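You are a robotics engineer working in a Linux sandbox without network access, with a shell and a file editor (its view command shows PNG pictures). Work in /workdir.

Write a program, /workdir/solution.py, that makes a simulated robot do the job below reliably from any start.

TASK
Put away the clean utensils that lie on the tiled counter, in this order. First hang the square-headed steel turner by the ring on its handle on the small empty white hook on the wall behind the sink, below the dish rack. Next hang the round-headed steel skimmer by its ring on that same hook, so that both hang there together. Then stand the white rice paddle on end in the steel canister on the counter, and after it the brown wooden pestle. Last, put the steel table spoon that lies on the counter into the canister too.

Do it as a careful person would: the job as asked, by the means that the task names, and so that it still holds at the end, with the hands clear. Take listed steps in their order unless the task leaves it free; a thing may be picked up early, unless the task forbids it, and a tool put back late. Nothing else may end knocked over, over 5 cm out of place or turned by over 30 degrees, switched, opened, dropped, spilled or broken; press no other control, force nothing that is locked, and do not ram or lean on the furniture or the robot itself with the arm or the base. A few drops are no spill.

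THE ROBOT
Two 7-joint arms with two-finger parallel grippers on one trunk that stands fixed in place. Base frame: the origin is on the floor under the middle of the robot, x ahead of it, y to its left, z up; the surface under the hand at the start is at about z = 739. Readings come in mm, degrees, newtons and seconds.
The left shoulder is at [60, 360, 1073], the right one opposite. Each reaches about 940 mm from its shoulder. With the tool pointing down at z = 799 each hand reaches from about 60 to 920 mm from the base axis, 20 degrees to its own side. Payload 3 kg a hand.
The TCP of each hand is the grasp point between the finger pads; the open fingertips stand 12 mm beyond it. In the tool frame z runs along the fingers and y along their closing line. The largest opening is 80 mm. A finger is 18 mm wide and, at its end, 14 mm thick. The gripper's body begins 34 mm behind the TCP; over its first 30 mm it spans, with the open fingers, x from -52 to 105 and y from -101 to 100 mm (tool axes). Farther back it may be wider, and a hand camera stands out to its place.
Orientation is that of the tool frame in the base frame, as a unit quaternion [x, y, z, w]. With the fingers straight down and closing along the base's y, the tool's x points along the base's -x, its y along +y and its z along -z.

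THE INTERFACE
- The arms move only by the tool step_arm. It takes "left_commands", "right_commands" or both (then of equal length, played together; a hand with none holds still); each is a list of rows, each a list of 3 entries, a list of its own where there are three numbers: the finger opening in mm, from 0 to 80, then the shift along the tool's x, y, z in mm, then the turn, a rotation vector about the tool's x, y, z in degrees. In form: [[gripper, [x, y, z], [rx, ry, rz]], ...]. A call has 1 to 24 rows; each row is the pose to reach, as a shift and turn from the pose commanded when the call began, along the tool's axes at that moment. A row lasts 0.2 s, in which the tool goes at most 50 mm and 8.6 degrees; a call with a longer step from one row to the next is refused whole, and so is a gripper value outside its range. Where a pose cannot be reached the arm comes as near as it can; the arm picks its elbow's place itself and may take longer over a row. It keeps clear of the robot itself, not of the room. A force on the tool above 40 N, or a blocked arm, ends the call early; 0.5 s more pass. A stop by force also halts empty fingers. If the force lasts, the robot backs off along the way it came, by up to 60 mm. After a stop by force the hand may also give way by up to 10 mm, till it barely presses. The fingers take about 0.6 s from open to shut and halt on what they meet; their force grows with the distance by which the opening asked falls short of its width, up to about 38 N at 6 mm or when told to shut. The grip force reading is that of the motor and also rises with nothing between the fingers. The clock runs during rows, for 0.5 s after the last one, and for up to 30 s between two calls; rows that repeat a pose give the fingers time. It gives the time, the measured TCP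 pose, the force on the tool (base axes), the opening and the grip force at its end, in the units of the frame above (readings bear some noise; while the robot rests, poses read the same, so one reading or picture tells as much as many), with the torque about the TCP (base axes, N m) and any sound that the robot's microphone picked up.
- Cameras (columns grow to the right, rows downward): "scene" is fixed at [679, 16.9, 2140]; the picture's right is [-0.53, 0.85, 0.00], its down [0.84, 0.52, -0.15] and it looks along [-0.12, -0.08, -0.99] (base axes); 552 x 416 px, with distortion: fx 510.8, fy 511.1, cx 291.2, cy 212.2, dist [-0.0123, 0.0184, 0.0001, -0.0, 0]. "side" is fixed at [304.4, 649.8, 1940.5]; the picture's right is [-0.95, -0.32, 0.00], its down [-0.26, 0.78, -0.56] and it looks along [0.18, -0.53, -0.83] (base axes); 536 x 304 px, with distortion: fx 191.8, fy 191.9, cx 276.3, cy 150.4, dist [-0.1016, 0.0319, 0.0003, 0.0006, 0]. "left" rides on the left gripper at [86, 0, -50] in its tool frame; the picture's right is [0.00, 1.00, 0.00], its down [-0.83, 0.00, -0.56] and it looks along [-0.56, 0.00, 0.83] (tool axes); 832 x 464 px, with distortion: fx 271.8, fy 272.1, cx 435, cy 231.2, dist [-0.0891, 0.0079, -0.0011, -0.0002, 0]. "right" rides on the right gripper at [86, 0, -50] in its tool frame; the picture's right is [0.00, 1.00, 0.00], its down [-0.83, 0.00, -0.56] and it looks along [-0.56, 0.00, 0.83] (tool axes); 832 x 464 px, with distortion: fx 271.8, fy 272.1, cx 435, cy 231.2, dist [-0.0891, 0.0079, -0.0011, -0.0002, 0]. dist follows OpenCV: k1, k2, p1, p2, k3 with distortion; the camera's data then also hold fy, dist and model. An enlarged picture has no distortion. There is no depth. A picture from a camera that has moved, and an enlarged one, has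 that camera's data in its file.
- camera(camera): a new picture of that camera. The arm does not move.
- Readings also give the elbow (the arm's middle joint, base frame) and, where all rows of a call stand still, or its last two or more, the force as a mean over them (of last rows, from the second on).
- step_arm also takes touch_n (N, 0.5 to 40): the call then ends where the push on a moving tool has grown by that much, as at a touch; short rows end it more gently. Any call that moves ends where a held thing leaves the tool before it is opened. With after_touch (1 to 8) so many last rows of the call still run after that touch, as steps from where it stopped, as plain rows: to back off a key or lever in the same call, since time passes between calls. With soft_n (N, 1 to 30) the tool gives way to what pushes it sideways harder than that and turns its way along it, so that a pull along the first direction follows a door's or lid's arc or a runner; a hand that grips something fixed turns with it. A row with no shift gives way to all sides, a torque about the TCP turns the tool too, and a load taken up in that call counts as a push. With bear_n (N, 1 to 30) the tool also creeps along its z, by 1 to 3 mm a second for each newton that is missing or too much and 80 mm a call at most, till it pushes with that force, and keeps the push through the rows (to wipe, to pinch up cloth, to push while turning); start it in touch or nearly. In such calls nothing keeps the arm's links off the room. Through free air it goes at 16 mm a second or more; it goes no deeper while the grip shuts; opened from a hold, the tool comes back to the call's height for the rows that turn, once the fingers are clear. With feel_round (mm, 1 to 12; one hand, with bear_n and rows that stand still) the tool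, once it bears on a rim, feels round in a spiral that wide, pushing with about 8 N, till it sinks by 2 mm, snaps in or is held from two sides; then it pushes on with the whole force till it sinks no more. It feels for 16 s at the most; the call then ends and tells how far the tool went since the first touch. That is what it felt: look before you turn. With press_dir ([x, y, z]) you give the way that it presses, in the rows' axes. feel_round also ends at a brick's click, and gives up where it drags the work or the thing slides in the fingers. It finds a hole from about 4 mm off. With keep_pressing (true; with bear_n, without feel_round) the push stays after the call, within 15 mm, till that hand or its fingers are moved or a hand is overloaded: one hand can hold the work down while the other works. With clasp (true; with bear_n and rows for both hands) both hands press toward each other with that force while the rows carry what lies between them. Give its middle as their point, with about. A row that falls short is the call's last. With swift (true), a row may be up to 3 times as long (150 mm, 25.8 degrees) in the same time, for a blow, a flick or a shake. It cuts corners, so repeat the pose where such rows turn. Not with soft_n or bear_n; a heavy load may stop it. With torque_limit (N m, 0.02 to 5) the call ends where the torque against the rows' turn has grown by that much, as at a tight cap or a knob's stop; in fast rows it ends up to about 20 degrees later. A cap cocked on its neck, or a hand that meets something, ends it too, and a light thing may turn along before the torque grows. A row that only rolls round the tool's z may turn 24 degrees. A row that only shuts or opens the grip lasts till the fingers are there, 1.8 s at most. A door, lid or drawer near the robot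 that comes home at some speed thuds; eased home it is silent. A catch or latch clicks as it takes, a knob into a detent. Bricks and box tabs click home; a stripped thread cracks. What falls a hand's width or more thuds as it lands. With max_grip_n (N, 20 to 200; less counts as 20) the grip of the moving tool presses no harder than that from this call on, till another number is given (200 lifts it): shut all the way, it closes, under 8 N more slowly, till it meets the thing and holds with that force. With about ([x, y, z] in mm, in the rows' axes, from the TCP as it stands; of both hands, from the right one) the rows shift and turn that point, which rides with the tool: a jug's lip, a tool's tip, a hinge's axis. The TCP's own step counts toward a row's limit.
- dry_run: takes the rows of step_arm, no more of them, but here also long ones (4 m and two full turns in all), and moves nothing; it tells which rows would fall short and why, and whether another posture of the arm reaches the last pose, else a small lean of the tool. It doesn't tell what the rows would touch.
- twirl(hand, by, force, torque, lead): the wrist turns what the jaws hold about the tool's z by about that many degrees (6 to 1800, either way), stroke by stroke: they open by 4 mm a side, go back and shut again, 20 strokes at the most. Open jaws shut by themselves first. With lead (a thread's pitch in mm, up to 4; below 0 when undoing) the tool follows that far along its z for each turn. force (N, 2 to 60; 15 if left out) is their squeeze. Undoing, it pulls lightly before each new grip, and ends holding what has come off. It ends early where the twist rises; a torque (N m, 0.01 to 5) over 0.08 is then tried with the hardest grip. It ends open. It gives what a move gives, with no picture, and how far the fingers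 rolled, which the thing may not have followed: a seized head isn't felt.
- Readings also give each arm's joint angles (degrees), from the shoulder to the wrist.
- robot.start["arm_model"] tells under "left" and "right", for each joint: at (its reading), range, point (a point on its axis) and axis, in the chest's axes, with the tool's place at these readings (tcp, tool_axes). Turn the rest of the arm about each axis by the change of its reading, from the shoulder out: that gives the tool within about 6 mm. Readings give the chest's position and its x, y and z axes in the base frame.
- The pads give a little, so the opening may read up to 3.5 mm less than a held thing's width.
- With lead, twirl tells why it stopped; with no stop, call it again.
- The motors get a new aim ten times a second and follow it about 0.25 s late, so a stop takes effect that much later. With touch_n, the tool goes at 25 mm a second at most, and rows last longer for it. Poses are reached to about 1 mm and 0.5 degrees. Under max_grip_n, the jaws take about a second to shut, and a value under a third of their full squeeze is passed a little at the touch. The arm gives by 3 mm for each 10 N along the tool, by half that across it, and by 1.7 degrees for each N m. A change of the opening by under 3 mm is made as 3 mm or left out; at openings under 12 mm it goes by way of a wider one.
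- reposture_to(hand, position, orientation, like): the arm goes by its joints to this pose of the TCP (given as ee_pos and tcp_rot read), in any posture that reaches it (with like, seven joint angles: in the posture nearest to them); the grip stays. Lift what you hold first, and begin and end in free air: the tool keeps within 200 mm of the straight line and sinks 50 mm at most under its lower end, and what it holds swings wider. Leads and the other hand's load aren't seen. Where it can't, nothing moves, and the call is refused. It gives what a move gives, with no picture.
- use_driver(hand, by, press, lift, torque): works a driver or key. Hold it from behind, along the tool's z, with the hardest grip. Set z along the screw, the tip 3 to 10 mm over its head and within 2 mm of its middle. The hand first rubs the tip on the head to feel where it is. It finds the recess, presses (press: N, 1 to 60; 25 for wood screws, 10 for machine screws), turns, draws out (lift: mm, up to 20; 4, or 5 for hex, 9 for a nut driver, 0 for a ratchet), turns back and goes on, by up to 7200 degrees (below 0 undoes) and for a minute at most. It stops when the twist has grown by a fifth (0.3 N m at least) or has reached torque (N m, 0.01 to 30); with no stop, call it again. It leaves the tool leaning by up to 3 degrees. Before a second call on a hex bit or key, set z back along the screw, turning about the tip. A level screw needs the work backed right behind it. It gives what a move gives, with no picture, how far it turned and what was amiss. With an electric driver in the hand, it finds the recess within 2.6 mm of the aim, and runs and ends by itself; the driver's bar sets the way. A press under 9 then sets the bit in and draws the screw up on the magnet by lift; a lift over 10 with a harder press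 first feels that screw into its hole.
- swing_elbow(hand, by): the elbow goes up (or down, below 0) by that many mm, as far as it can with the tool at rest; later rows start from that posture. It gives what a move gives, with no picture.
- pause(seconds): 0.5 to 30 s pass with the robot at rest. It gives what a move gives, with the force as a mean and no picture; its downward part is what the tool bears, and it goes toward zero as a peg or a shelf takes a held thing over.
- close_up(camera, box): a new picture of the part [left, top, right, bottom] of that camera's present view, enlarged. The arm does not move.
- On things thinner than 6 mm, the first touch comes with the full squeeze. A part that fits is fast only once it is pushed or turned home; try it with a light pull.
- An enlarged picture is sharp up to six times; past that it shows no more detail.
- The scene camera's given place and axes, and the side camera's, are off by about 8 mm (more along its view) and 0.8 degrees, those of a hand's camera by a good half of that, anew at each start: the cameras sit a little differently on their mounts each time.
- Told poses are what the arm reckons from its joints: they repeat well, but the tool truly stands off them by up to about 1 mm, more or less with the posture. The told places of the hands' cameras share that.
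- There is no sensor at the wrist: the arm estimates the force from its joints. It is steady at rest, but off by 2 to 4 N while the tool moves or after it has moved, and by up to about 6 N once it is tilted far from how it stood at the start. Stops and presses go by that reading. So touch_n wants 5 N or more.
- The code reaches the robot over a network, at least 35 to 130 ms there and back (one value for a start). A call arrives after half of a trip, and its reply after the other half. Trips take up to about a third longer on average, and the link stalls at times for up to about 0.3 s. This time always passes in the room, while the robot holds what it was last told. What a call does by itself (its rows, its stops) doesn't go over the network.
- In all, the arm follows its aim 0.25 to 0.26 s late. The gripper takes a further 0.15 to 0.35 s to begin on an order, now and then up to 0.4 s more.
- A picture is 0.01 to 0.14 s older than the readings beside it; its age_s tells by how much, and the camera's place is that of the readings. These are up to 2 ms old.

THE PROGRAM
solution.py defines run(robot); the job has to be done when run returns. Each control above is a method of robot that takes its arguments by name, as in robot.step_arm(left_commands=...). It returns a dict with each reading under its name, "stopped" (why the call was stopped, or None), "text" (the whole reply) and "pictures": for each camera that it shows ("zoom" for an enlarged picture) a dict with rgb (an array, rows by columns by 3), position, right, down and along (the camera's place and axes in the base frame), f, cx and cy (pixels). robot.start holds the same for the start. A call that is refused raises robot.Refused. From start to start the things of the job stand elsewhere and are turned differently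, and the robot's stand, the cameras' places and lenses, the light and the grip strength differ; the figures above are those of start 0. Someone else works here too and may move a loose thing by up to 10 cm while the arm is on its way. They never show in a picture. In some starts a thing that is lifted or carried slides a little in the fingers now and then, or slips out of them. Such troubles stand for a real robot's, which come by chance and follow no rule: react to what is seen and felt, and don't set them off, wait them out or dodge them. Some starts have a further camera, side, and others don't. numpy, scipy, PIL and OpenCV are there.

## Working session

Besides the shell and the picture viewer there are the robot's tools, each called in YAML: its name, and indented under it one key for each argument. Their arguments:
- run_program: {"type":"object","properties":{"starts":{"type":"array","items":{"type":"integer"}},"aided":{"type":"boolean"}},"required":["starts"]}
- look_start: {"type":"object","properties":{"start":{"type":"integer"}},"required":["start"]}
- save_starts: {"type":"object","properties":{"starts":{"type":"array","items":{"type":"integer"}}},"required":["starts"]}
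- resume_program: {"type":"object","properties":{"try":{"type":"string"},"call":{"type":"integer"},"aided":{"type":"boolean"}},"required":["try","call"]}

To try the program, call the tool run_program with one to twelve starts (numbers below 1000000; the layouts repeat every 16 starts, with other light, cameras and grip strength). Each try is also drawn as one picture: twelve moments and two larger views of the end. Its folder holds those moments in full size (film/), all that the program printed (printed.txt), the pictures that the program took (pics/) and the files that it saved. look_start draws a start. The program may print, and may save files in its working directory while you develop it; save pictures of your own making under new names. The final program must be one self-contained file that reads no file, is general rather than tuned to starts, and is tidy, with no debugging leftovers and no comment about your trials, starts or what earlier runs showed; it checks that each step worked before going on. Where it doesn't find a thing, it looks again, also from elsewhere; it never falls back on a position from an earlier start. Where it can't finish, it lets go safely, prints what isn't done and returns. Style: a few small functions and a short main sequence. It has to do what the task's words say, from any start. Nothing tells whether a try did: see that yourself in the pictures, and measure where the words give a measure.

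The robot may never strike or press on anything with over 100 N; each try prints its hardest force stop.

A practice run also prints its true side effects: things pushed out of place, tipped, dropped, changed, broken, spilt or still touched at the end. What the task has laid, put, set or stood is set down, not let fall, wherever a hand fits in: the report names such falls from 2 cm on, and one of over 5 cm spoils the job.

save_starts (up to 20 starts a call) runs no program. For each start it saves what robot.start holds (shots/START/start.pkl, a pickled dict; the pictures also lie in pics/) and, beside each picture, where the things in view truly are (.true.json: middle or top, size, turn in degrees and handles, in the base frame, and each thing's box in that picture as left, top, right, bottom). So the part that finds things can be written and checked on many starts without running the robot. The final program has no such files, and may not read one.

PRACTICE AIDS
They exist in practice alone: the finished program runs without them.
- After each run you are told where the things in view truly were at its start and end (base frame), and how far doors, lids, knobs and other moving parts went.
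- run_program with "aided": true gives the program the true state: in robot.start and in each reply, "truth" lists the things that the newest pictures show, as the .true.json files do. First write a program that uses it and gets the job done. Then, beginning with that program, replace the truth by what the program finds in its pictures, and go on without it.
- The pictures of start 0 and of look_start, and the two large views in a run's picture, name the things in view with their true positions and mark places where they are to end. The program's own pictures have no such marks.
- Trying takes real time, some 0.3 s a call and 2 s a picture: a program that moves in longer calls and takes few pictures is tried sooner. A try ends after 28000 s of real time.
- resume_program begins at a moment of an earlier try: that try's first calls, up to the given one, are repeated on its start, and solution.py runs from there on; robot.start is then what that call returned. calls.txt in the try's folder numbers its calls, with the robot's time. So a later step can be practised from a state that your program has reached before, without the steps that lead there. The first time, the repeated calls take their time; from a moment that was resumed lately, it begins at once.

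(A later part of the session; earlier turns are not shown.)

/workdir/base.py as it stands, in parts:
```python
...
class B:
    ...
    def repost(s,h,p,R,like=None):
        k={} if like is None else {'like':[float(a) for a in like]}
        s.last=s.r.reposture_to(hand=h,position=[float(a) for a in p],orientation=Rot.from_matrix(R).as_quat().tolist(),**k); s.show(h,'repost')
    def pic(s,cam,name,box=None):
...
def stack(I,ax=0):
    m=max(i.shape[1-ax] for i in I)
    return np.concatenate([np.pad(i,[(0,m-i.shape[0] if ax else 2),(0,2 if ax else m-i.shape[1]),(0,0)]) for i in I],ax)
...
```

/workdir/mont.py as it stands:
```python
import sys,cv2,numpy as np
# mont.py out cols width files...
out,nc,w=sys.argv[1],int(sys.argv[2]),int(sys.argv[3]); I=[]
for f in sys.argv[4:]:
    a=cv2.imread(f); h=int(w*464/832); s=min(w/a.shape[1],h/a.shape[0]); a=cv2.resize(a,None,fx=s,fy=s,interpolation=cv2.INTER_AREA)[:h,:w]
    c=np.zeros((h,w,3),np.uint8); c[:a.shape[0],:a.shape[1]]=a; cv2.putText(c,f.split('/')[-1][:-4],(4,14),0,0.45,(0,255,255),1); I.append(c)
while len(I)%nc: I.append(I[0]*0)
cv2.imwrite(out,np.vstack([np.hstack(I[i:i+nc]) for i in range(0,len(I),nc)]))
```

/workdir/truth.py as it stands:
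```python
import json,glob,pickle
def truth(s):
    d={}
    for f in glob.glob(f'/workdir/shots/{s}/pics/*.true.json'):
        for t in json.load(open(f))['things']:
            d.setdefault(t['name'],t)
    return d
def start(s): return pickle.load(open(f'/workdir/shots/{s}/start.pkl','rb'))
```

run_program:
  starts: [17,18,20,25,26,30]
  aided: true

```text
start 17: the program ran to its end; ended at 10 s after 12 calls; force stops 0; side effects: none; picture: runs/005_start17/film.png
truly, at the start (base frame, mm): steel turner middle [611.0, -80.0, 741.0], turned -90.0 degrees; white hook top [921.0, -504.0, 1175.0], turned -90.0 degrees; steel skimmer middle [613.0, 50.0, 741.0], turned -90.0 degrees; rice paddle middle [515.0, 222.0, 744.0], turned -177.0 degrees; rack pot top [715.0, 213.0, 743.0], turned 31.0 degrees; pestle middle [693.0, 363.0, 759.0], turned -90.0 degrees; table spoon middle [536.0, 511.0, 741.0], turned 100.0 degrees; steel canister middle [715.0, 213.0, 802.0], turned 31.0 degrees; steel dipper middle [902.0, 162.0, 1262.0], turned 0.0 degrees; rice bowl middle [810.0, -235.0, 1379.0], turned -90.0 degrees; rice bowl middle [810.0, -299.0, 1379.0], turned -90.0 degrees; hand towel middle [916.0, 435.0, 1158.0], its own corners [[901.0, 500.0, 1059.0], [914.0, 368.0, 1107.0], [925.0, 378.0, 1069.0], [935.0, 496.0, 1107.0]], 17% lying open; rice bowl middle [810.0, -363.0, 1379.0], turned -90.0 degrees; hand towel middle [912.0, 69.0, 1187.0], its own corners [[889.0, 115.0, 1139.0], [906.0, 4.0, 1051.0], [916.0, 72.0, 1367.0], [932.0, 114.0, 1130.0]], 19% lying open; towel loop middle [916.0, 72.0, 1381.0], turned -90.0 degrees; rice bowl middle [810.0, -427.0, 1379.0], turned -90.0 degrees
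truly, at the end (base frame, mm): steel turner middle [611.0, -80.0, 741.0], turned -90.0 degrees; white hook top [921.0, -504.0, 1175.0], turned -90.0 degrees; steel skimmer middle [613.0, 50.0, 741.0], turned -90.0 degrees; rice paddle middle [515.0, 222.0, 744.0], turned -177.0 degrees; rack pot top [715.0, 213.0, 743.0], turned 31.0 degrees; pestle middle [693.0, 363.0, 759.0], turned -90.0 degrees; table spoon middle [536.0, 511.0, 741.0], turned 100.0 degrees; steel canister middle [715.0, 213.0, 802.0], turned 31.0 degrees; small cup middle [770.0, -492.0, 1353.0], turned 110.0 degrees; patterned bowl middle [793.0, -687.0, 1363.0], turned -90.0 degrees; rice bowl middle [810.0, -427.0, 1379.0], turned -90.0 degrees; kitchen tap spout middle [836.0, -310.0, 976.0], turned to 0.0 degrees (shut -45.0, open 25.0); sink plug middle [620.0, -710.0, 756.0], turned -90.0 degrees; rice bowl middle [810.0, -363.0, 1379.0], turned -90.0 degrees; ribbed bowl middle [850.0, -585.0, 1378.0], turned -90.0 degrees; rice bowl middle [810.0, -299.0, 1379.0], turned -90.0 degrees
truly, parts that move: kitchen tap spout turns from -45 (shut) to 25 (open) degrees: 0 at the start, 0 to 0 on the way, 0 at the end; kitchen tap lever turns from 0 (shut) to 50 (open) degrees: 0 at the start, 0 to 0 on the way, 0 at the end
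move 2.2 [399.6, 359.6, 1059.5] [-0.001, 1.0, -0.001, 0.0] [3.1, -37.5, -2.9, 155.5, -1.9, 62.0, 1.7] F [1.0, -0.6, 0.8] gap 80.1 0.0 None []
move 4.1 [399.4, -59.7, 1059.6] [0.001, 1.0, -0.001, 0.001] [25.4, -16.0, 15.4, 137.3, 4.8, 58.3, 37.8] F [0.2, -0.2, 2.2] gap 80.1 0.0 None []
move 6.8 [540.9, -339.1, 1109.6] [-0.001, 0.875, 0.002, 0.485] [-21.4, -23.1, 16.4, 162.8, -25.9, -20.9, 26.6] F [-0.4, -1.1, 1.8] gap 80.1 0.1 None []
move 9.4 [540.4, -540.1, 1110.9] [0.0, 0.875, 0.002, 0.485] [-4.2, -7.6, -37.0, 142.3, -82.9, -31.2, 52.9] F [-0.1, -0.4, 3.1] gap 80.1 0.0 None []

start 18: the program ran to its end; ended at 10 s after 12 calls; force stops 0; side effects: none; picture: runs/005_start18/film.png
truly, at the start (base frame, mm): steel turner middle [511.0, -80.0, 741.0], turned -90.0 degrees; white hook top [821.0, -504.0, 1175.0], turned -90.0 degrees; steel skimmer middle [513.0, 50.0, 741.0], turned -90.0 degrees; rice paddle middle [460.0, 191.0, 744.0], turned -85.0 degrees; rack pot top [626.0, 157.0, 743.0], turned -93.0 degrees; pestle middle [593.0, 362.0, 759.0], turned -90.0 degrees; table spoon middle [491.0, 529.0, 741.0], turned 54.0 degrees; steel canister middle [626.0, 157.0, 802.0], turned -93.0 degrees; rice bowl middle [710.0, -235.0, 1379.0], turned -90.0 degrees; rice bowl middle [710.0, -299.0, 1379.0], turned -90.0 degrees; towel loop middle [816.0, 435.0, 1375.0], turned -90.0 degrees; hand towel middle [816.0, 435.0, 1158.0], its own corners [[801.0, 499.0, 1059.0], [814.0, 367.0, 1107.0], [825.0, 378.0, 1069.0], [835.0, 495.0, 1107.0]], 17% lying open; steel dipper middle [802.0, 162.0, 1262.0], turned 0.0 degrees; rice bowl middle [710.0, -363.0, 1379.0], turned -90.0 degrees; rice bowl middle [710.0, -427.0, 1379.0], turned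 -90.0 degrees; small cup middle [670.0, -493.0, 1353.0], turned 110.0 degrees
truly, at the end (base frame, mm): steel turner middle [511.0, -80.0, 741.0], turned -90.0 degrees; white hook top [821.0, -504.0, 1175.0], turned -90.0 degrees; steel skimmer middle [513.0, 50.0, 741.0], turned -90.0 degrees; rice paddle middle [460.0, 191.0, 744.0], turned -85.0 degrees; rack pot top [626.0, 157.0, 743.0], turned -93.0 degrees; pestle middle [593.0, 362.0, 759.0], turned -90.0 degrees; table spoon middle [491.0, 529.0, 741.0], turned 54.0 degrees; steel canister middle [626.0, 157.0, 802.0], turned -93.0 degrees; small cup middle [670.0, -493.0, 1353.0], turned 110.0 degrees; kitchen tap spout middle [736.0, -310.0, 976.0], turned to 0.0 degrees (shut -45.0, open 25.0); rice bowl middle [710.0, -427.0, 1379.0], turned -90.0 degrees; patterned bowl middle [693.0, -687.0, 1363.0], turned -90.0 degrees; ribbed bowl middle [750.0, -585.0, 1378.0], turned -90.0 degrees; rice bowl middle [710.0, -363.0, 1379.0], turned -90.0 degrees; rice bowl middle [710.0, -299.0, 1379.0], turned -90.0 degrees; bag of garlic middle [739.0, 622.0, 1160.0], turned -90.0 degrees
truly, parts that move: kitchen tap spout turns from -45 (shut) to 25 (open) degrees: 0 at the start, 0 to 0 on the way, 0 at the end; kitchen tap lever turns from 0 (shut) to 50 (open) degrees: 0 at the start, 0 to 0 on the way, 0 at the end
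move 2.2 [400.4, 360.4, 1059.5] [0.001, 1.0, 0.0, 0.001] [0.4, -37.3, -0.5, 155.4, -0.4, 61.8, 0.2] F [1.5, -1.9, 0.6] gap 79.9 0.0 None []
move 4.4 [399.5, -59.9, 1059.5] [0.0, 1.0, -0.001, 0.0] [17.5, -16.6, 22.9, 137.1, 7.4, 58.6, 35.7] F [-0.6, -3.0, -0.6] gap 79.9 0.0 None []
move 7.0 [540.3, -340.2, 1109.9] [-0.002, 0.875, 0.001, 0.485] [-15.7, -23.1, 13.2, 163.6, -17.0, -20.2, 18.4] F [0.0, -2.7, -0.2] gap 79.9 0.0 None []
move 9.6 [538.8, -539.1, 1109.6] [0.003, 0.875, 0.001, 0.485] [32.4, -24.9, -68.7, 148.7, -69.2, -14.4, 30.3] F [-0.5, -2.5, 0.9] gap 79.9 0.1 None []

start 20: the program ran to its end; ended at 9 s after 12 calls; force stops 0; side effects: none; picture: runs/005_start20/film.png
truly, at the start (base frame, mm): steel turner middle [461.0, -30.0, 741.0], turned -90.0 degrees; white hook top [771.0, -454.0, 1175.0], turned -90.0 degrees; steel skimmer middle [463.0, 100.0, 741.0], turned -90.0 degrees; rice paddle middle [360.0, 225.0, 744.0], turned -139.0 degrees; rack pot top [606.0, 210.0, 743.0], turned 99.0 degrees; pestle middle [543.0, 413.0, 759.0], turned -90.0 degrees; table spoon middle [403.0, 541.0, 741.0], turned 43.0 degrees; steel canister middle [606.0, 210.0, 802.0], turned 99.0 degrees; rice bowl middle [660.0, -185.0, 1379.0], turned -90.0 degrees; rice bowl middle [660.0, -249.0, 1379.0], turned -90.0 degrees; rice bowl middle [660.0, -313.0, 1379.0], turned -90.0 degrees; steel dipper middle [752.0, 212.0, 1262.0], turned 0.0 degrees; towel loop middle [766.0, 485.0, 1375.0], turned -90.0 degrees; rice bowl middle [660.0, -377.0, 1379.0], turned -90.0 degrees; small cup middle [620.0, -442.0, 1353.0], turned 110.0 degrees; hand towel middle [766.0, 485.0, 1158.0], its own corners [[751.0, 550.0, 1059.0], [764.0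, 418.0, 1107.0], [775.0, 428.0, 1069.0], [785.0, 546.0, 1107.0]], 17% lying open
truly, at the end (base frame, mm): steel turner middle [461.0, -30.0, 741.0], turned -90.0 degrees; white hook top [771.0, -454.0, 1175.0], turned -90.0 degrees; steel skimmer middle [463.0, 100.0, 741.0], turned -90.0 degrees; rice paddle middle [360.0, 225.0, 744.0], turned -139.0 degrees; rack pot top [606.0, 210.0, 743.0], turned 99.0 degrees; pestle middle [543.0, 413.0, 759.0], turned -90.0 degrees; table spoon middle [403.0, 541.0, 741.0], turned 43.0 degrees; steel canister middle [606.0, 210.0, 802.0], turned 99.0 degrees; small cup middle [620.0, -442.0, 1353.0], turned 110.0 degrees; patterned bowl middle [643.0, -637.0, 1363.0], turned -90.0 degrees; ribbed bowl middle [700.0, -535.0, 1378.0], turned -90.0 degrees; rice bowl middle [660.0, -377.0, 1379.0], turned -90.0 degrees; kitchen tap spout middle [686.0, -260.0, 976.0], turned to 0.0 degrees (shut -45.0, open 25.0); rice bowl middle [660.0, -313.0, 1379.0], turned -90.0 degrees; sink plug middle [470.0, -660.0, 756.0], turned -90.0 degrees; steel dipper middle [752.0, 212.0, 1262.0], turned 0.0 degrees
truly, parts that move: kitchen tap spout turns from -45 (shut) to 25 (open) degrees: 0 at the start, 0 to 0 on the way, 0 at the end; kitchen tap lever turns from 0 (shut) to 50 (open) degrees: 0 at the start, 0 to 0 on the way, 0 at the end
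move 2.0 [400.3, 360.4, 1059.9] [0.0, 1.0, 0.0, -0.001] [2.5, -37.2, -2.5, 155.2, -1.7, 62.1, 1.3] F [1.8, -0.3, 2.1] gap 80.0 0.1 None []
move 3.8 [399.7, -60.6, 1059.6] [0.001, 1.0, 0.0, 0.0] [20.8, -16.4, 19.7, 137.2, 6.4, 58.4, 36.5] F [0.1, -1.3, 0.4] gap 80.0 0.1 None []
move 6.5 [541.3, -339.1, 1110.1] [0.0, 0.875, -0.001, 0.485] [-19.2, -23.2, 15.9, 163.2, -20.7, -20.5, 22.3] F [1.0, 0.1, -2.4] gap 80.0 0.1 None []
move 8.4 [539.2, -540.2, 1109.6] [-0.001, 0.874, 0.0, 0.486] [13.0, -10.7, -53.3, 143.3, -82.3, -27.7, 49.9] F [0.2, 0.4, -2.5] gap 80.0 0.1 None []

start 25: the program ran to its end; ended at 9 s after 12 calls; force stops 0; side effects: none; picture: runs/005_start25/film.png
truly, at the start (base frame, mm): steel turner middle [611.0, -80.0, 741.0], turned -90.0 degrees; white hook top [921.0, -504.0, 1175.0], turned -90.0 degrees; steel skimmer middle [613.0, 50.0, 741.0], turned -90.0 degrees; rice paddle middle [515.0, 195.0, 744.0], turned -44.0 degrees; rack pot top [707.0, 220.0, 743.0], turned -36.0 degrees; pestle middle [693.0, 362.0, 759.0], turned -90.0 degrees; table spoon middle [566.0, 590.0, 741.0], turned 111.0 degrees; steel canister middle [707.0, 220.0, 802.0], turned -36.0 degrees; rice bowl middle [810.0, -235.0, 1379.0], turned -90.0 degrees; rice bowl middle [810.0, -299.0, 1379.0], turned -90.0 degrees; rice bowl middle [810.0, -363.0, 1379.0], turned -90.0 degrees; rice bowl middle [810.0, -427.0, 1379.0], turned -90.0 degrees; small cup middle [770.0, -493.0, 1353.0], turned 110.0 degrees; tea cup middle [850.0, -223.0, 1603.0], turned -90.0 degrees; rice bowl middle [815.0, -315.0, 1606.0], turned -90.0 degrees
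truly, at the end (base frame, mm): steel turner middle [611.0, -80.0, 741.0], turned -90.0 degrees; white hook top [921.0, -504.0, 1175.0], turned -90.0 degrees; steel skimmer middle [613.0, 50.0, 741.0], turned -90.0 degrees; rice paddle middle [515.0, 195.0, 744.0], turned -44.0 degrees; rack pot top [707.0, 220.0, 743.0], turned -36.0 degrees; pestle middle [693.0, 362.0, 759.0], turned -90.0 degrees; table spoon middle [566.0, 590.0, 741.0], turned 111.0 degrees; steel canister middle [707.0, 220.0, 802.0], turned -36.0 degrees; small cup middle [770.0, -493.0, 1353.0], turned 110.0 degrees; patterned bowl middle [793.0, -687.0, 1363.0], turned -90.0 degrees; rice bowl middle [810.0, -427.0, 1379.0], turned -90.0 degrees; kitchen tap spout middle [836.0, -310.0, 976.0], turned to 0.0 degrees (shut -45.0, open 25.0); sink plug middle [620.0, -710.0, 756.0], turned -90.0 degrees; rice bowl middle [810.0, -363.0, 1379.0], turned -90.0 degrees; ribbed bowl middle [850.0, -585.0, 1378.0], turned -90.0 degrees; rice bowl middle [810.0, -299.0, 1379.0], turned -90.0 degrees
truly, parts that move: kitchen tap spout turns from -45 (shut) to 25 (open) degrees: 0 at the start, 0 to 0 on the way, 0 at the end; kitchen tap lever turns from 0 (shut) to 50 (open) degrees: 0 at the start, 0 to 0 on the way, 0 at the end
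move 2.2 [399.5, 360.0, 1060.1] [0.001, 1.0, -0.001, 0.0] [5.7, -37.5, -5.4, 155.3, -3.6, 62.1, 2.9] F [-0.2, -0.6, 1.1] gap 80.0 0.0 None []
move 4.3 [399.9, -59.7, 1059.4] [0.001, 1.0, 0.001, 0.001] [25.0, -16.0, 15.7, 137.3, 5.0, 58.1, 37.6] F [0.9, 0.2, 1.3] gap 80.0 0.1 None []
move 7.0 [540.2, -339.7, 1110.4] [-0.001, 0.875, 0.001, 0.485] [-21.3, -23.4, 16.3, 162.9, -26.0, -20.7, 26.5] F [-0.5, 3.1, 0.4] gap 80.0 0.0 None []
move 9.2 [539.9, -539.3, 1110.5] [-0.001, 0.875, -0.002, 0.483] [-3.8, -8.1, -37.1, 142.7, -82.6, -30.4, 52.3] F [-0.8, 3.4, 1.5] gap 80.0 0.1 None []

start 26: the program ran to its end; ended at 10 s after 12 calls; force stops 0; side effects: none; picture: runs/005_start26/film.png
truly, at the start (base frame, mm): steel turner middle [561.0, -30.0, 741.0], turned -90.0 degrees; white hook top [871.0, -454.0, 1175.0], turned -90.0 degrees; steel skimmer middle [563.0, 100.0, 741.0], turned -90.0 degrees; rice paddle middle [451.0, 376.0, 744.0], turned 94.0 degrees; rack pot top [574.0, 214.0, 743.0], turned 18.0 degrees; pestle middle [643.0, 413.0, 759.0], turned -90.0 degrees; table spoon middle [492.0, 574.0, 741.0], turned 35.0 degrees; steel canister middle [574.0, 214.0, 802.0], turned 18.0 degrees; rice bowl middle [760.0, -185.0, 1379.0], turned -90.0 degrees; rice bowl middle [760.0, -249.0, 1379.0], turned -90.0 degrees; rice bowl middle [760.0, -313.0, 1379.0], turned -90.0 degrees; rice bowl middle [760.0, -377.0, 1379.0], turned -90.0 degrees; small cup middle [720.0, -442.0, 1353.0], turned 110.0 degrees; steel dipper middle [852.0, 212.0, 1262.0], turned 0.0 degrees; rice bowl middle [765.0, -265.0, 1606.0], turned -90.0 degrees; tea cup middle [800.0, -173.0, 1603.0], turned -90.0 degrees
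truly, at the end (base frame, mm): steel turner middle [561.0, -30.0, 741.0], turned -90.0 degrees; white hook top [871.0, -454.0, 1175.0], turned -90.0 degrees; steel skimmer middle [563.0, 100.0, 741.0], turned -90.0 degrees; rice paddle middle [451.0, 376.0, 744.0], turned 94.0 degrees; rack pot top [574.0, 214.0, 743.0], turned 18.0 degrees; pestle middle [643.0, 413.0, 759.0], turned -90.0 degrees; table spoon middle [492.0, 574.0, 741.0], turned 35.0 degrees; steel canister middle [574.0, 214.0, 802.0], turned 18.0 degrees; small cup middle [720.0, -442.0, 1353.0], turned 110.0 degrees; patterned bowl middle [743.0, -637.0, 1363.0], turned -90.0 degrees; rice bowl middle [760.0, -377.0, 1379.0], turned -90.0 degrees; ribbed bowl middle [800.0, -535.0, 1378.0], turned -90.0 degrees; sink plug middle [570.0, -660.0, 756.0], turned -90.0 degrees; kitchen tap spout middle [786.0, -260.0, 976.0], turned to 0.0 degrees (shut -45.0, open 25.0); rice bowl middle [760.0, -313.0, 1379.0], turned -90.0 degrees; rice bowl middle [760.0, -249.0, 1379.0], turned -90.0 degrees
truly, parts that move: kitchen tap spout turns from -45 (shut) to 25 (open) degrees: 0 at the start, 0 to 0 on the way, 0 at the end; kitchen tap lever turns from 0 (shut) to 50 (open) degrees: 0 at the start, 0 to 0 on the way, 0 at the end
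move 1.8 [399.6, 360.0, 1060.4] [0.001, 1.0, 0.0, 0.0] [0.6, -37.4, -0.6, 155.3, -0.3, 62.0, 0.2] F [-0.4, -2.1, 1.5] gap 79.9 0.0 None []
move 4.0 [399.7, -60.0, 1060.1] [0.0, 1.0, -0.001, 0.0] [22.9, -16.1, 17.7, 137.1, 5.6, 58.5, 37.0] F [2.9, -0.2, 1.1] gap 79.9 0.2 None []
move 6.9 [540.2, -340.1, 1108.8] [0.001, 0.875, 0.001, 0.484] [-20.1, -23.2, 16.1, 163.2, -22.5, -20.6, 23.9] F [0.1, 0.4, 1.1] gap 79.9 0.0 None []
move 9.5 [540.3, -539.2, 1111.8] [0.002, 0.875, 0.0, 0.484] [3.7, -9.2, -44.3, 142.8, -82.8, -29.1, 52.2] F [0.2, -0.2, 0.0] gap 79.9 0.0 None []

start 30: the program ran to its end; ended at 9 s after 12 calls; force stops 0; side effects: none; picture: runs/005_start30/film.png
truly, at the start (base frame, mm): steel turner middle [461.0, -30.0, 741.0], turned -90.0 degrees; white hook top [771.0, -454.0, 1175.0], turned -90.0 degrees; steel skimmer middle [463.0, 100.0, 741.0], turned -90.0 degrees; rice paddle middle [377.0, 220.0, 744.0], turned 5.0 degrees; rack pot top [591.0, 265.0, 743.0], turned -47.0 degrees; pestle middle [543.0, 412.0, 759.0], turned -90.0 degrees; table spoon middle [449.0, 519.0, 741.0], turned 167.0 degrees; steel canister middle [591.0, 265.0, 802.0], turned -47.0 degrees; rice bowl middle [660.0, -185.0, 1379.0], turned -90.0 degrees; rice bowl middle [660.0, -249.0, 1379.0], turned -90.0 degrees; hand towel middle [766.0, 485.0, 1158.0], its own corners [[751.0, 549.0, 1059.0], [764.0, 417.0, 1107.0], [775.0, 428.0, 1069.0], [785.0, 545.0, 1107.0]], 17% lying open; rice bowl middle [660.0, -313.0, 1379.0], turned -90.0 degrees; steel dipper middle [752.0, 212.0, 1262.0], turned 0.0 degrees; rice bowl middle [660.0, -377.0, 1379.0], turned -90.0 degrees; bag of garlic middle [689.0, 672.0, 1160.0], turned -90.0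 degrees; small cup middle [620.0, -443.0, 1353.0], turned 110.0 degrees
truly, at the end (base frame, mm): steel turner middle [461.0, -30.0, 741.0], turned -90.0 degrees; white hook top [771.0, -454.0, 1175.0], turned -90.0 degrees; steel skimmer middle [463.0, 100.0, 741.0], turned -90.0 degrees; rice paddle middle [377.0, 220.0, 744.0], turned 5.0 degrees; rack pot top [591.0, 265.0, 743.0], turned -47.0 degrees; pestle middle [543.0, 412.0, 759.0], turned -90.0 degrees; table spoon middle [449.0, 519.0, 741.0], turned 167.0 degrees; steel canister middle [591.0, 265.0, 802.0], turned -47.0 degrees; small cup middle [620.0, -443.0, 1353.0], turned 110.0 degrees; patterned bowl middle [643.0, -637.0, 1363.0], turned -90.0 degrees; ribbed bowl middle [700.0, -535.0, 1378.0], turned -90.0 degrees; rice bowl middle [660.0, -377.0, 1379.0], turned -90.0 degrees; kitchen tap spout middle [686.0, -260.0, 976.0], turned to 0.0 degrees (shut -45.0, open 25.0); rice bowl middle [660.0, -313.0, 1379.0], turned -90.0 degrees; sink plug middle [470.0, -660.0, 756.0], turned -90.0 degrees; steel dipper middle [752.0, 212.0, 1262.0], turned 0.0 degrees
truly, parts that move: kitchen tap spout turns from -45 (shut) to 25 (open) degrees: 0 at the start, 0 to 0 on the way, 0 at the end; kitchen tap lever turns from 0 (shut) to 50 (open) degrees: 0 at the start, 0 to 0 on the way, 0 at the end
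move 2.2 [399.4, 360.1, 1059.8] [0.0, 1.0, 0.0, 0.0] [-2.4, -37.4, 2.2, 155.4, 1.5, 62.0, -1.3] F [-0.4, 0.5, 0.2] gap 79.9 0.1 None []
move 4.0 [399.7, -60.3, 1060.0] [0.0, 1.0, -0.001, 0.0] [25.2, -16.0, 15.5, 137.2, 4.9, 58.4, 37.5] F [2.2, -0.9, 3.1] gap 79.9 0.1 None []
move 6.7 [540.7, -340.3, 1109.4] [0.0, 0.875, 0.003, 0.484] [-21.3, -23.2, 16.2, 162.8, -26.1, -20.9, 26.8] F [3.7, -0.2, 3.5] gap 79.9 0.1 None []
move 8.4 [539.3, -540.0, 1111.2] [-0.001, 0.874, 0.001, 0.486] [-6.2, -7.7, -35.0, 142.7, -82.2, -31.3, 52.2] F [3.4, -0.7, 1.9] gap 79.9 0.1 None []
```

```bash
cd /workdir
python3 mont.py v/m.png 3 620 runs/005_start{20,25,26}/{sl,sr,h0z}.png runs/005_start{17,18,30}/h1z.png
```

```text
(no output)
```

View /workdir/v/m.png

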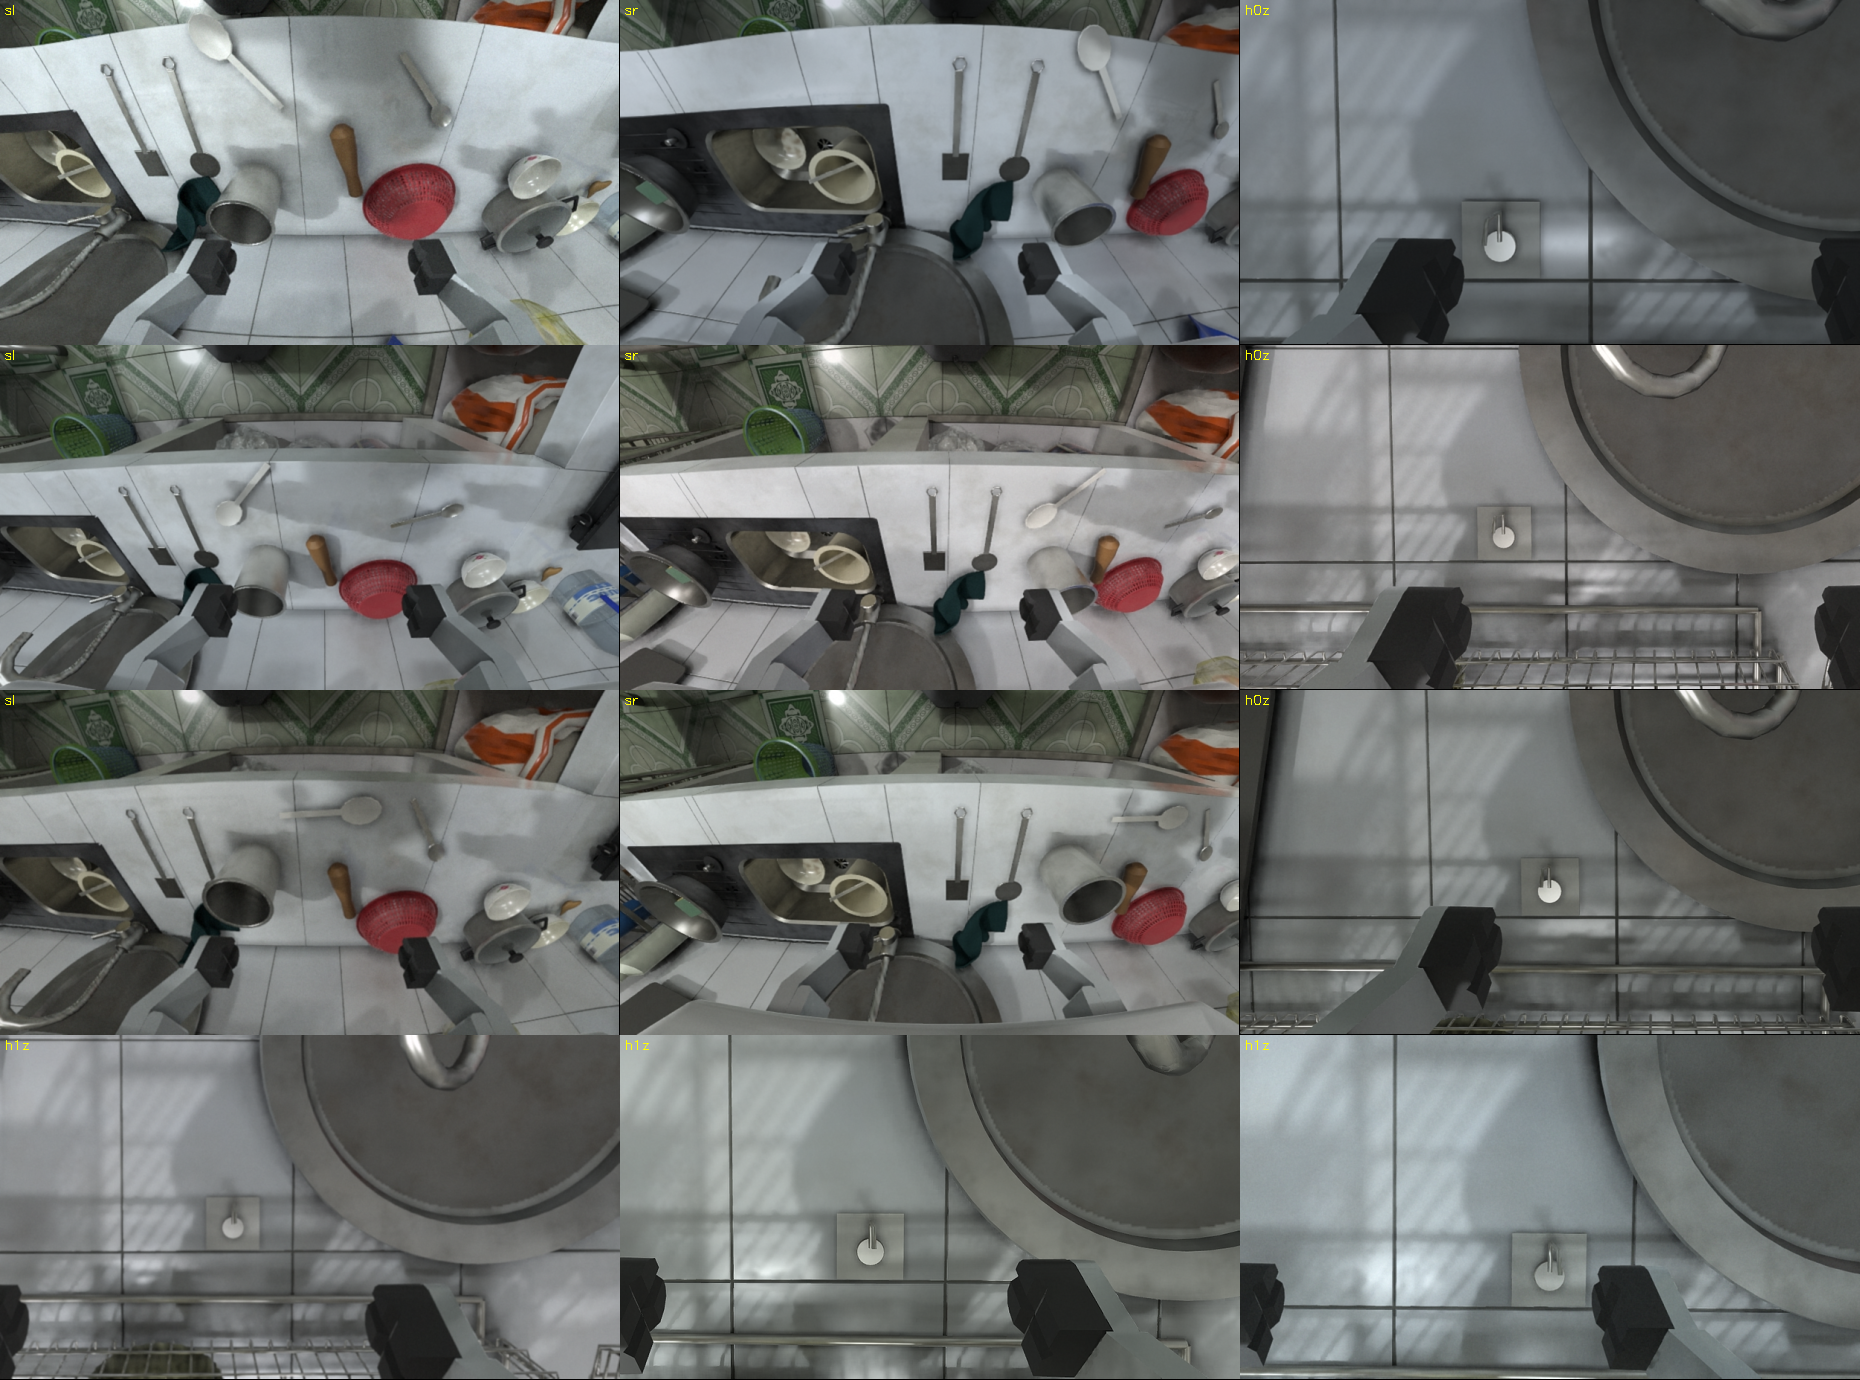

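```bash
cd /workdir; cat > p1_vision.py <<'E'
"""Hang the turner and the skimmer on the wall hook, then stand the rice paddle, the pestle and the
spoon in the canister. Lengths are in mm and angles in degrees; a pose is a 4 x 4 matrix."""
import cv2
import numpy as np
from scipy import fft
from scipy.spatial.transform import Rotation

COUNTER = 739.0
UP = np.array([0.0, 0.0, 1.0])
RANDOM = np.random.default_rng(0)


class Trouble(Exception):
    """A step did not work out."""


# ---------------------------------------------------------------- poses

def pose(at=(0, 0, 0), turn=(0, 0, 0)):
    matrix = np.eye(4)
    matrix[:3, :3] = Rotation.from_rotvec(turn, degrees=True).as_matrix()
    matrix[:3, 3] = at
    return matrix


def shifted(matrix, by):
    return pose(by) @ matrix


def apply(matrix, points):
    return np.asarray(points) @ matrix[:3, :3].T + matrix[:3, 3]


def inverse(matrix):
    return np.linalg.inv(matrix)


def turn_of(matrix):
    return Rotation.from_matrix(matrix[:3, :3]).as_rotvec(degrees=True)


def heading(angle):
    return np.array([np.cos(np.radians(angle)), np.sin(np.radians(angle)), 0.0])


def pointing(at, yaw=0.0, pitch=0.0):
    """The tool pitched from straight down toward the heading yaw, with its camera trailing."""
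    return pose(at, (0, 0, yaw)) @ pose(turn=(0, 180 - pitch, 0))


# ---------------------------------------------------------------- outlines

def edges(corners, z=0.0, step=4.0):
    """Cut a polyline into short segments [n, 2, 3]."""
    corners = np.array(corners, float)
    if corners.shape[1] == 2:
        corners = np.c_[corners, np.full(len(corners), z)]
    cuts = [np.linspace(a, b, max(1, round(np.linalg.norm(b - a) / step)) + 1)
            for a, b in zip(corners, corners[1:])]
    return np.concatenate([np.stack([cut[:-1], cut[1:]], 1) for cut in cuts])


def mirrored(segments):
    return np.concatenate([segments, segments * [1, -1, 1]])


def oval(middle, long, wide, z, upto=180.0, count=14):
    angles = np.radians(np.linspace(0, upto, count + 1))
    return mirrored(edges(np.c_[middle + long * np.cos(angles), wide * np.sin(angles)], z, 99))


def hexagon(radius):
    angles = np.radians([30, 90, 150])
    corners = radius * np.c_[np.cos(angles), np.sin(angles)]
    return mirrored(edges([(corners[0, 0], 0), *corners, (corners[2, 0], 0)], step=2.5))


class Thing:
    """A utensil. Its x runs from the end that is held to the other end and its z is up as it lies."""

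    def __init__(self, name, parts, length, width, height, slope=0.0, turned=False):
        self.name, self.parts, self.length, self.width = name, parts, length, width
        self.height, self.slope, self.turned = height, slope, turned

    def lying(self, x, y, yaw):
        return pose((x, y, COUNTER + self.height), (0, 0, yaw)) @ pose(turn=(0, -self.slope, 0))


RING = np.concatenate([hexagon(9.5), hexagon(12.5)])
SHANK = mirrored(edges([(12, 7), (166, 7)]))
TURNER = Thing("turner", [RING, SHANK, mirrored(edges([(166.5, 9), (166.5, 28), (236.5, 28), (236.5, 0)]))],
               237, 14, 2)
SKIMMER = Thing("skimmer", [RING, SHANK, oval(206, 34, 34, 0, 165)], 240, 14, 2)
PADDLE = Thing("rice paddle", [mirrored(edges([(0, 0), (0, 6), (114, 6)])), oval(152, 38, 27.5, 1, 165)],
               190, 12, 8)
SPOON = Thing("spoon", [mirrored(edges([(0, 0), (0, 5.7), (110, 5.7)])), oval(135, 25, 18, 0.5, 160)],
              160, 11.5, 1.5, 3.2)
PESTLE = Thing("pestle", [mirrored(edges([(0, 0), (0, 9), (13, 23), (50, 21.7), (80, 17.5)])),
                          mirrored(edges([(80, 17.5), (112, 13.2), (163, 16), (172, 8), (172, 0)]))],
               172, 46, 23.5, -2.6, turned=True)
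CANISTER = Thing("canister", [oval(0, 50, 50, 0, count=24), oval(0, 58, 58, 0, count=24)], 0, 116, 125)

# The hook's origin is the middle of its white boss; z points out of the wall and x points down.
HOOK_PLATE = [oval(0, 12.5, 12.5, 2.5, 165, 10).reshape(-1, 2, 3) * [-1, 1, 1],
              mirrored(edges([(-21, 0), (-21, 31), (41, 31), (41, 0)]))]
FINGER_PADS = mirrored(np.concatenate([edges([(9.1, 49, 8.8), (8.4, 49.2, -5.7)], step=1.2),
                                       edges([(8.4, 48, -6), (-8.4, 48, -6), (-8.4, 41.5, -6)], step=1.2),
                                       edges([(9.1, 49, 8.8), (9.1, 41.5, 8.8)], step=1.2)]))


# ---------------------------------------------------------------- vision

def edge_field(rgb, floor=0.008):
    """Edge directions as doubled angles: one field with weak edges counting nearly in full,
    and one that peaks on the very edge."""
    light = cv2.GaussianBlur(np.log(rgb.astype(np.float32) + 12), (0, 0), 0.8)
    slope = (cv2.Scharr(light, -1, 1, 0) + 1j * cv2.Scharr(light, -1, 0, 1)) / 32
    tensor = (slope ** 2).mean(2)
    size = np.abs(tensor) + 1e-12
    return tensor / (size + floor ** 2), tensor / size * np.log1p(np.sqrt(size) / floor)


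def sample(image, pixels):
    pixels = pixels.astype(np.float32)
    return cv2.remap(image, pixels[..., 0], pixels[..., 1], cv2.INTER_LINEAR)


class View:
    """A picture together with the camera that took it."""

    def __init__(self, picture, correction=0.0):
        self.rgb, self.eye = picture["rgb"], picture["position"] + correction
        self.axes = np.array([picture["right"], picture["down"], picture["along"]])
        self.focal = np.array([picture["f"], picture.get("fy", picture["f"])])
        self.centre = np.array([picture["cx"], picture["cy"]])
        self.lens = picture.get("dist", np.zeros(5))
        self.fields = {}

    def project(self, points):
        local = (points - self.eye) @ self.axes.T
        x, y = np.moveaxis(local[..., :2] / np.maximum(local[..., 2:], 1.0), -1, 0)
        k1, k2, p1, p2, k3 = self.lens
        r = np.minimum(x * x + y * y, 6.0)
        scale = 1 + r * (k1 + r * (k2 + r * k3))
        return self.centre + self.focal * np.stack([x * scale + 2 * p1 * x * y + p2 * (r + 2 * x * x),
                                                    y * scale + 2 * p2 * x * y + p1 * (r + 2 * y * y)], -1)

    def field(self, blur):
        """The edge field, blurred by that many pixels; for None the one that peaks on the edge."""
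        if not self.fields:
            self.fields[0], self.fields[None] = (np.dstack([f.real, f.imag]).astype(np.float32)
                                                 for f in edge_field(self.rgb))
        if blur not in self.fields:
            self.fields[blur] = cv2.GaussianBlur(self.fields[0], (0, 0), blur)
        return self.fields[blur]

    def agreement(self, pixels, blur):
        """How well the picture has an edge along each of the segments [poses, n, 2, 2]."""
        way = pixels[..., 1, :] - pixels[..., 0, :]
        normal = (way[..., 1] - 1j * way[..., 0]) ** 2
        seen = sample(self.field(blur), pixels.mean(-2))
        return (seen[..., 0] * normal.real + seen[..., 1] * normal.imag) / (np.abs(normal) + 1e-9)

    def outline(self, segments, poses, turned=False):
        """Pixels of the segments at each pose. A turned shape shows its profile to any side."""
        axes, origins = poses[:, :3, :3].transpose(0, 2, 1), poses[:, None, :3, 3]
        points = segments.reshape(-1, 3)
        if turned:
            axes = axes.copy()
            across = np.cross(axes[:, 0], origins[:, 0] - self.eye)
            axes[:, 1] = across / np.linalg.norm(across, axis=1, keepdims=True)
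        return self.project(points @ axes + origins).reshape(len(poses), -1, 2, 2)


def support(views, parts, at, turned=False):
    """The share of each part's outline that the pictures show, for the parts in view."""
    shares = []
    for part in parts:
        found = []
        for view in views:
            pixels = view.outline(part, at[None], turned)
            inside = ((pixels > 0) & (pixels < view.rgb.shape[1::-1])).all((-1, -2))
            found.extend(view.agreement(pixels, 0)[inside])
        shares.append(np.mean(found) if len(found) > 0.3 * len(part) else np.nan)
    return np.array(shares)


def fit(views, parts, guess, spread, pivot=(0, 0, 0), turned=False, rounds=16, count=240):
    """Shift and turn a pose along its own axes, by about spread, till the outline lies on edges."""
    segments = np.concatenate(parts)
    weights = np.concatenate([np.full(len(part), 1 / len(part)) for part in parts])
    spread = np.array(spread, float)
    mean, scatter = np.zeros(6), np.eye(6)

    def poses(steps):
        moves = np.tile(np.eye(4), (len(steps), 1, 1))
        moves[:, :3, :3] = Rotation.from_rotvec(steps[:, 3:] * spread[3:], degrees=True).as_matrix()
        moves[:, :3, 3] = steps[:, :3] * spread[:3] + pivot - moves[:, :3, :3] @ pivot
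        return guess @ moves

    for left in range(rounds, 0, -1):
        steps = RANDOM.multivariate_normal(mean, scatter, count) * (spread > 0)
        trials, scores = poses(steps), -0.002 * (steps ** 2).sum(1)
        for view in views:
            pixels = view.outline(segments, trials, turned)
            wander = np.median(pixels[:, :, 0].std(0).min(-1))
            blur = None if wander < 1.5 or left < 5 else min(8, 2 ** int(np.log2(wander / 1.5)))
            scores += view.agreement(pixels, blur) @ weights
        best = steps[np.argsort(-scores)[:count // 10]]
        scatter = 0.3 * scatter + 0.7 * (best - mean).T @ (best - mean) / len(best) + 1e-9 * np.eye(6)
        mean = best.mean(0)
    return poses(mean[None])[0]


def match(views, parts, plane, size, yaws, cell=2.0):
    """Lay the pictures onto a plane and slide the outline over it: the best places, best first."""
    rows, columns = (np.arange(0, extent, cell) for extent in size)
    grid = np.stack(np.meshgrid(rows, columns, [0.0], indexing="ij"), -1)[:, :, 0]
    field = sum(edge_field(sample(view.rgb, view.project(apply(plane, grid))), 0.012)[0] for view in views)
    field = sum(unit * cv2.GaussianBlur(f.astype(np.float32), (0, 0), 0.7)
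                for unit, f in ((1, field.real), (1j, field.imag))) / len(views)
    segments = np.concatenate(parts)[..., :2] @ [1j, 1] / cell
    weights = np.concatenate([np.full(len(part), 1 / len(part) / len(parts)) for part in parts])
    middle = segments.mean()
    shape = [fft.next_fast_len(n + int(np.abs(segments - middle).max()) + 2) for n in field.shape]
    spectrum = fft.fft2(field.astype(np.complex64), shape)
    found = []
    for yaw in yaws:
        turn = np.exp(-1j * np.radians(yaw))
        spots, ways = (segments.mean(1) - middle) * turn, np.diff(segments)[:, 0] * turn
        stamp = np.zeros(shape, np.complex64)
        np.add.at(stamp, (np.rint(spots.imag).astype(int), np.rint(spots.real).astype(int)),
                  -weights * (ways / np.abs(ways)) ** 2)
        scores = fft.ifft2(spectrum * fft.fft2(stamp).conj()).real[:len(rows), :len(columns)]
        for _ in range(3):
            row, column = np.unravel_index(scores.argmax(), scores.shape)
            origin = (column + 1j * row - middle * turn) * cell
            found.append((scores[row, column], plane @ pose((origin.imag, origin.real, 0), (0, 0, yaw))))
            scores[max(0, row - 10):row + 10, max(0, column - 10):column + 10] = -1
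    return sorted(found, key=lambda entry: -entry[0])


def distinct(found, count, apart=12.0):
    kept = []
    for _, at in found:
        if len(kept) < count and all(np.linalg.norm(at[:3, 3] - other[:3, 3]) > apart for other in kept):
            kept.append(at)
    return kept
E
cat > dev.py <<'E'
import pickle,json,glob
from p1_vision import *
from truth import truth
np.set_printoptions(precision=2,suppress=True,linewidth=200)
def load(n): return pickle.load(open(n+'.pkl','rb'))
def tool(p,h):
    s=p['state']; T=np.eye(4); T[:3,3]=s[h+'_ee_pos']; T[:3,:3]=Rotation.from_quat(s[h+'_tcp_rot']).as_matrix(); return T
def draw(v,parts,at,turned=False,im=None,k=1,col=(0,0,255)):
    if im is None: im=cv2.resize(v.rgb[:,:,::-1],None,fx=k,fy=k,interpolation=cv2.INTER_CUBIC)
    for a,b in (v.outline(np.concatenate(parts),at[None],turned)[0]+.5)*k-.5:
        if np.abs([a,b]).max()<1e4: cv2.line(im,tuple(((a*.75+b*.25)*16).astype(int)),tuple(((b*.75+a*.25)*16).astype(int)),col,1,cv2.LINE_AA,4)
    return im
def calib(p,h):
    T=tool(p,h); v=View(p); best=None
    for i in range(3):
        f=fit([v],[FINGER_PADS],T,[6,5,6,0,0,0],count=400); s=support([v],[FINGER_PADS],f)[0]
        if best is None or s>best[0]: best=(s,f)
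    return best[0],-(inverse(T)@best[1])[:3,3]
E
python3 - <<'E'
from dev import *
from truth import start
import time
A=[]
for s in range(16):
    st=start(s); out=[]
    for h in ('left','right'):
        p=dict(st['pictures'][h],state=st); T=tool(p,h); v=View(p)
        F=[fit([v],[FINGER_PADS],T,[6,5,6,0,0,0],count=400) for i in range(4)]; S=[support([v],[FINGER_PADS],f)[0] for f in F]
        C=np.array([-(inverse(T)@f)[:3,3] for f in F]); c=C[np.argmax(S)]; A.append(c); out+=[c,round(max(S),2),round(min(S),2),round(np.abs(C-c).max(),1)]
    print(s,*out)
print(np.mean(A,0),np.std(A,0))
E
```

```text
0 [  3.55  -4.49 -10.08] 0.94 0.94 0.0 [-1.68 -2.19  3.79] 0.93 0.93 0.0
1 [-2.62  3.25 -4.37] 0.91 0.91 0.0 [-3.06  1.08  2.36] 0.94 0.94 0.0
2 [ 1.87 -3.7  -6.37] 0.94 0.94 0.0 [-5.54 -0.56 12.26] 0.92 0.92 0.0
3 [ 3.95 -1.61 -8.46] 0.92 0.92 0.0 [-2.18  0.59  1.74] 0.89 0.89 0.0
4 [-1.53  3.76  2.69] 0.9 0.9 0.0 [ 3.06  6.04 -0.02] 0.87 0.87 0.0
5 [0.9  2.12 1.35] 0.88 0.88 0.0 [-3.83  0.24 -1.74] 0.9 0.9 0.0
6 [-4.22 -0.27  0.61] 0.95 0.95 0.0 [-8.88  1.23  4.94] 0.81 0.56 14.2
7 [-0.11 -3.15  0.88] 0.94 0.94 0.0 [-0.38  1.61 -2.43] 0.94 0.93 0.0
8 [-3.   -0.64 13.54] 0.93 0.93 0.0 [ 1.15  2.71 -1.66] 0.92 0.92 0.0
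9 [-17.44  -4.96  19.92] 0.46 0.45 0.0 [-1.69  3.66  0.36] 0.95 0.95 0.0
10 [ 1.39  0.94 -6.29] 0.93 0.93 0.0 [-6.55  2.65  7.6 ] 0.94 0.94 0.0
11 [-1.01 -2.56  2.24] 0.89 0.89 0.0 [-5.15  0.95  2.4 ] 0.97 0.97 0.0
12 [-8.61 -1.64  4.04] 0.93 0.92 0.0 [ 3.13  4.31 -6.22] 0.87 0.87 0.0
13 [-0.18 -3.59  3.06] 0.91 0.91 0.0 [-5.81 -0.01  6.91] 0.94 0.94 0.0
14 [ 0.5   3.02 -1.6 ] 0.87 0.87 0.0 [ 3.02 -2.25 -4.75] 0.92 0.92 0.0
15 [-4.38 -0.37 -1.21] 0.93 0.93 0.0 [-5.49  1.55  4.4 ] 0.96 0.96 0.0
[-2.21  0.24  1.25] [4.4  2.7  6.25]
```

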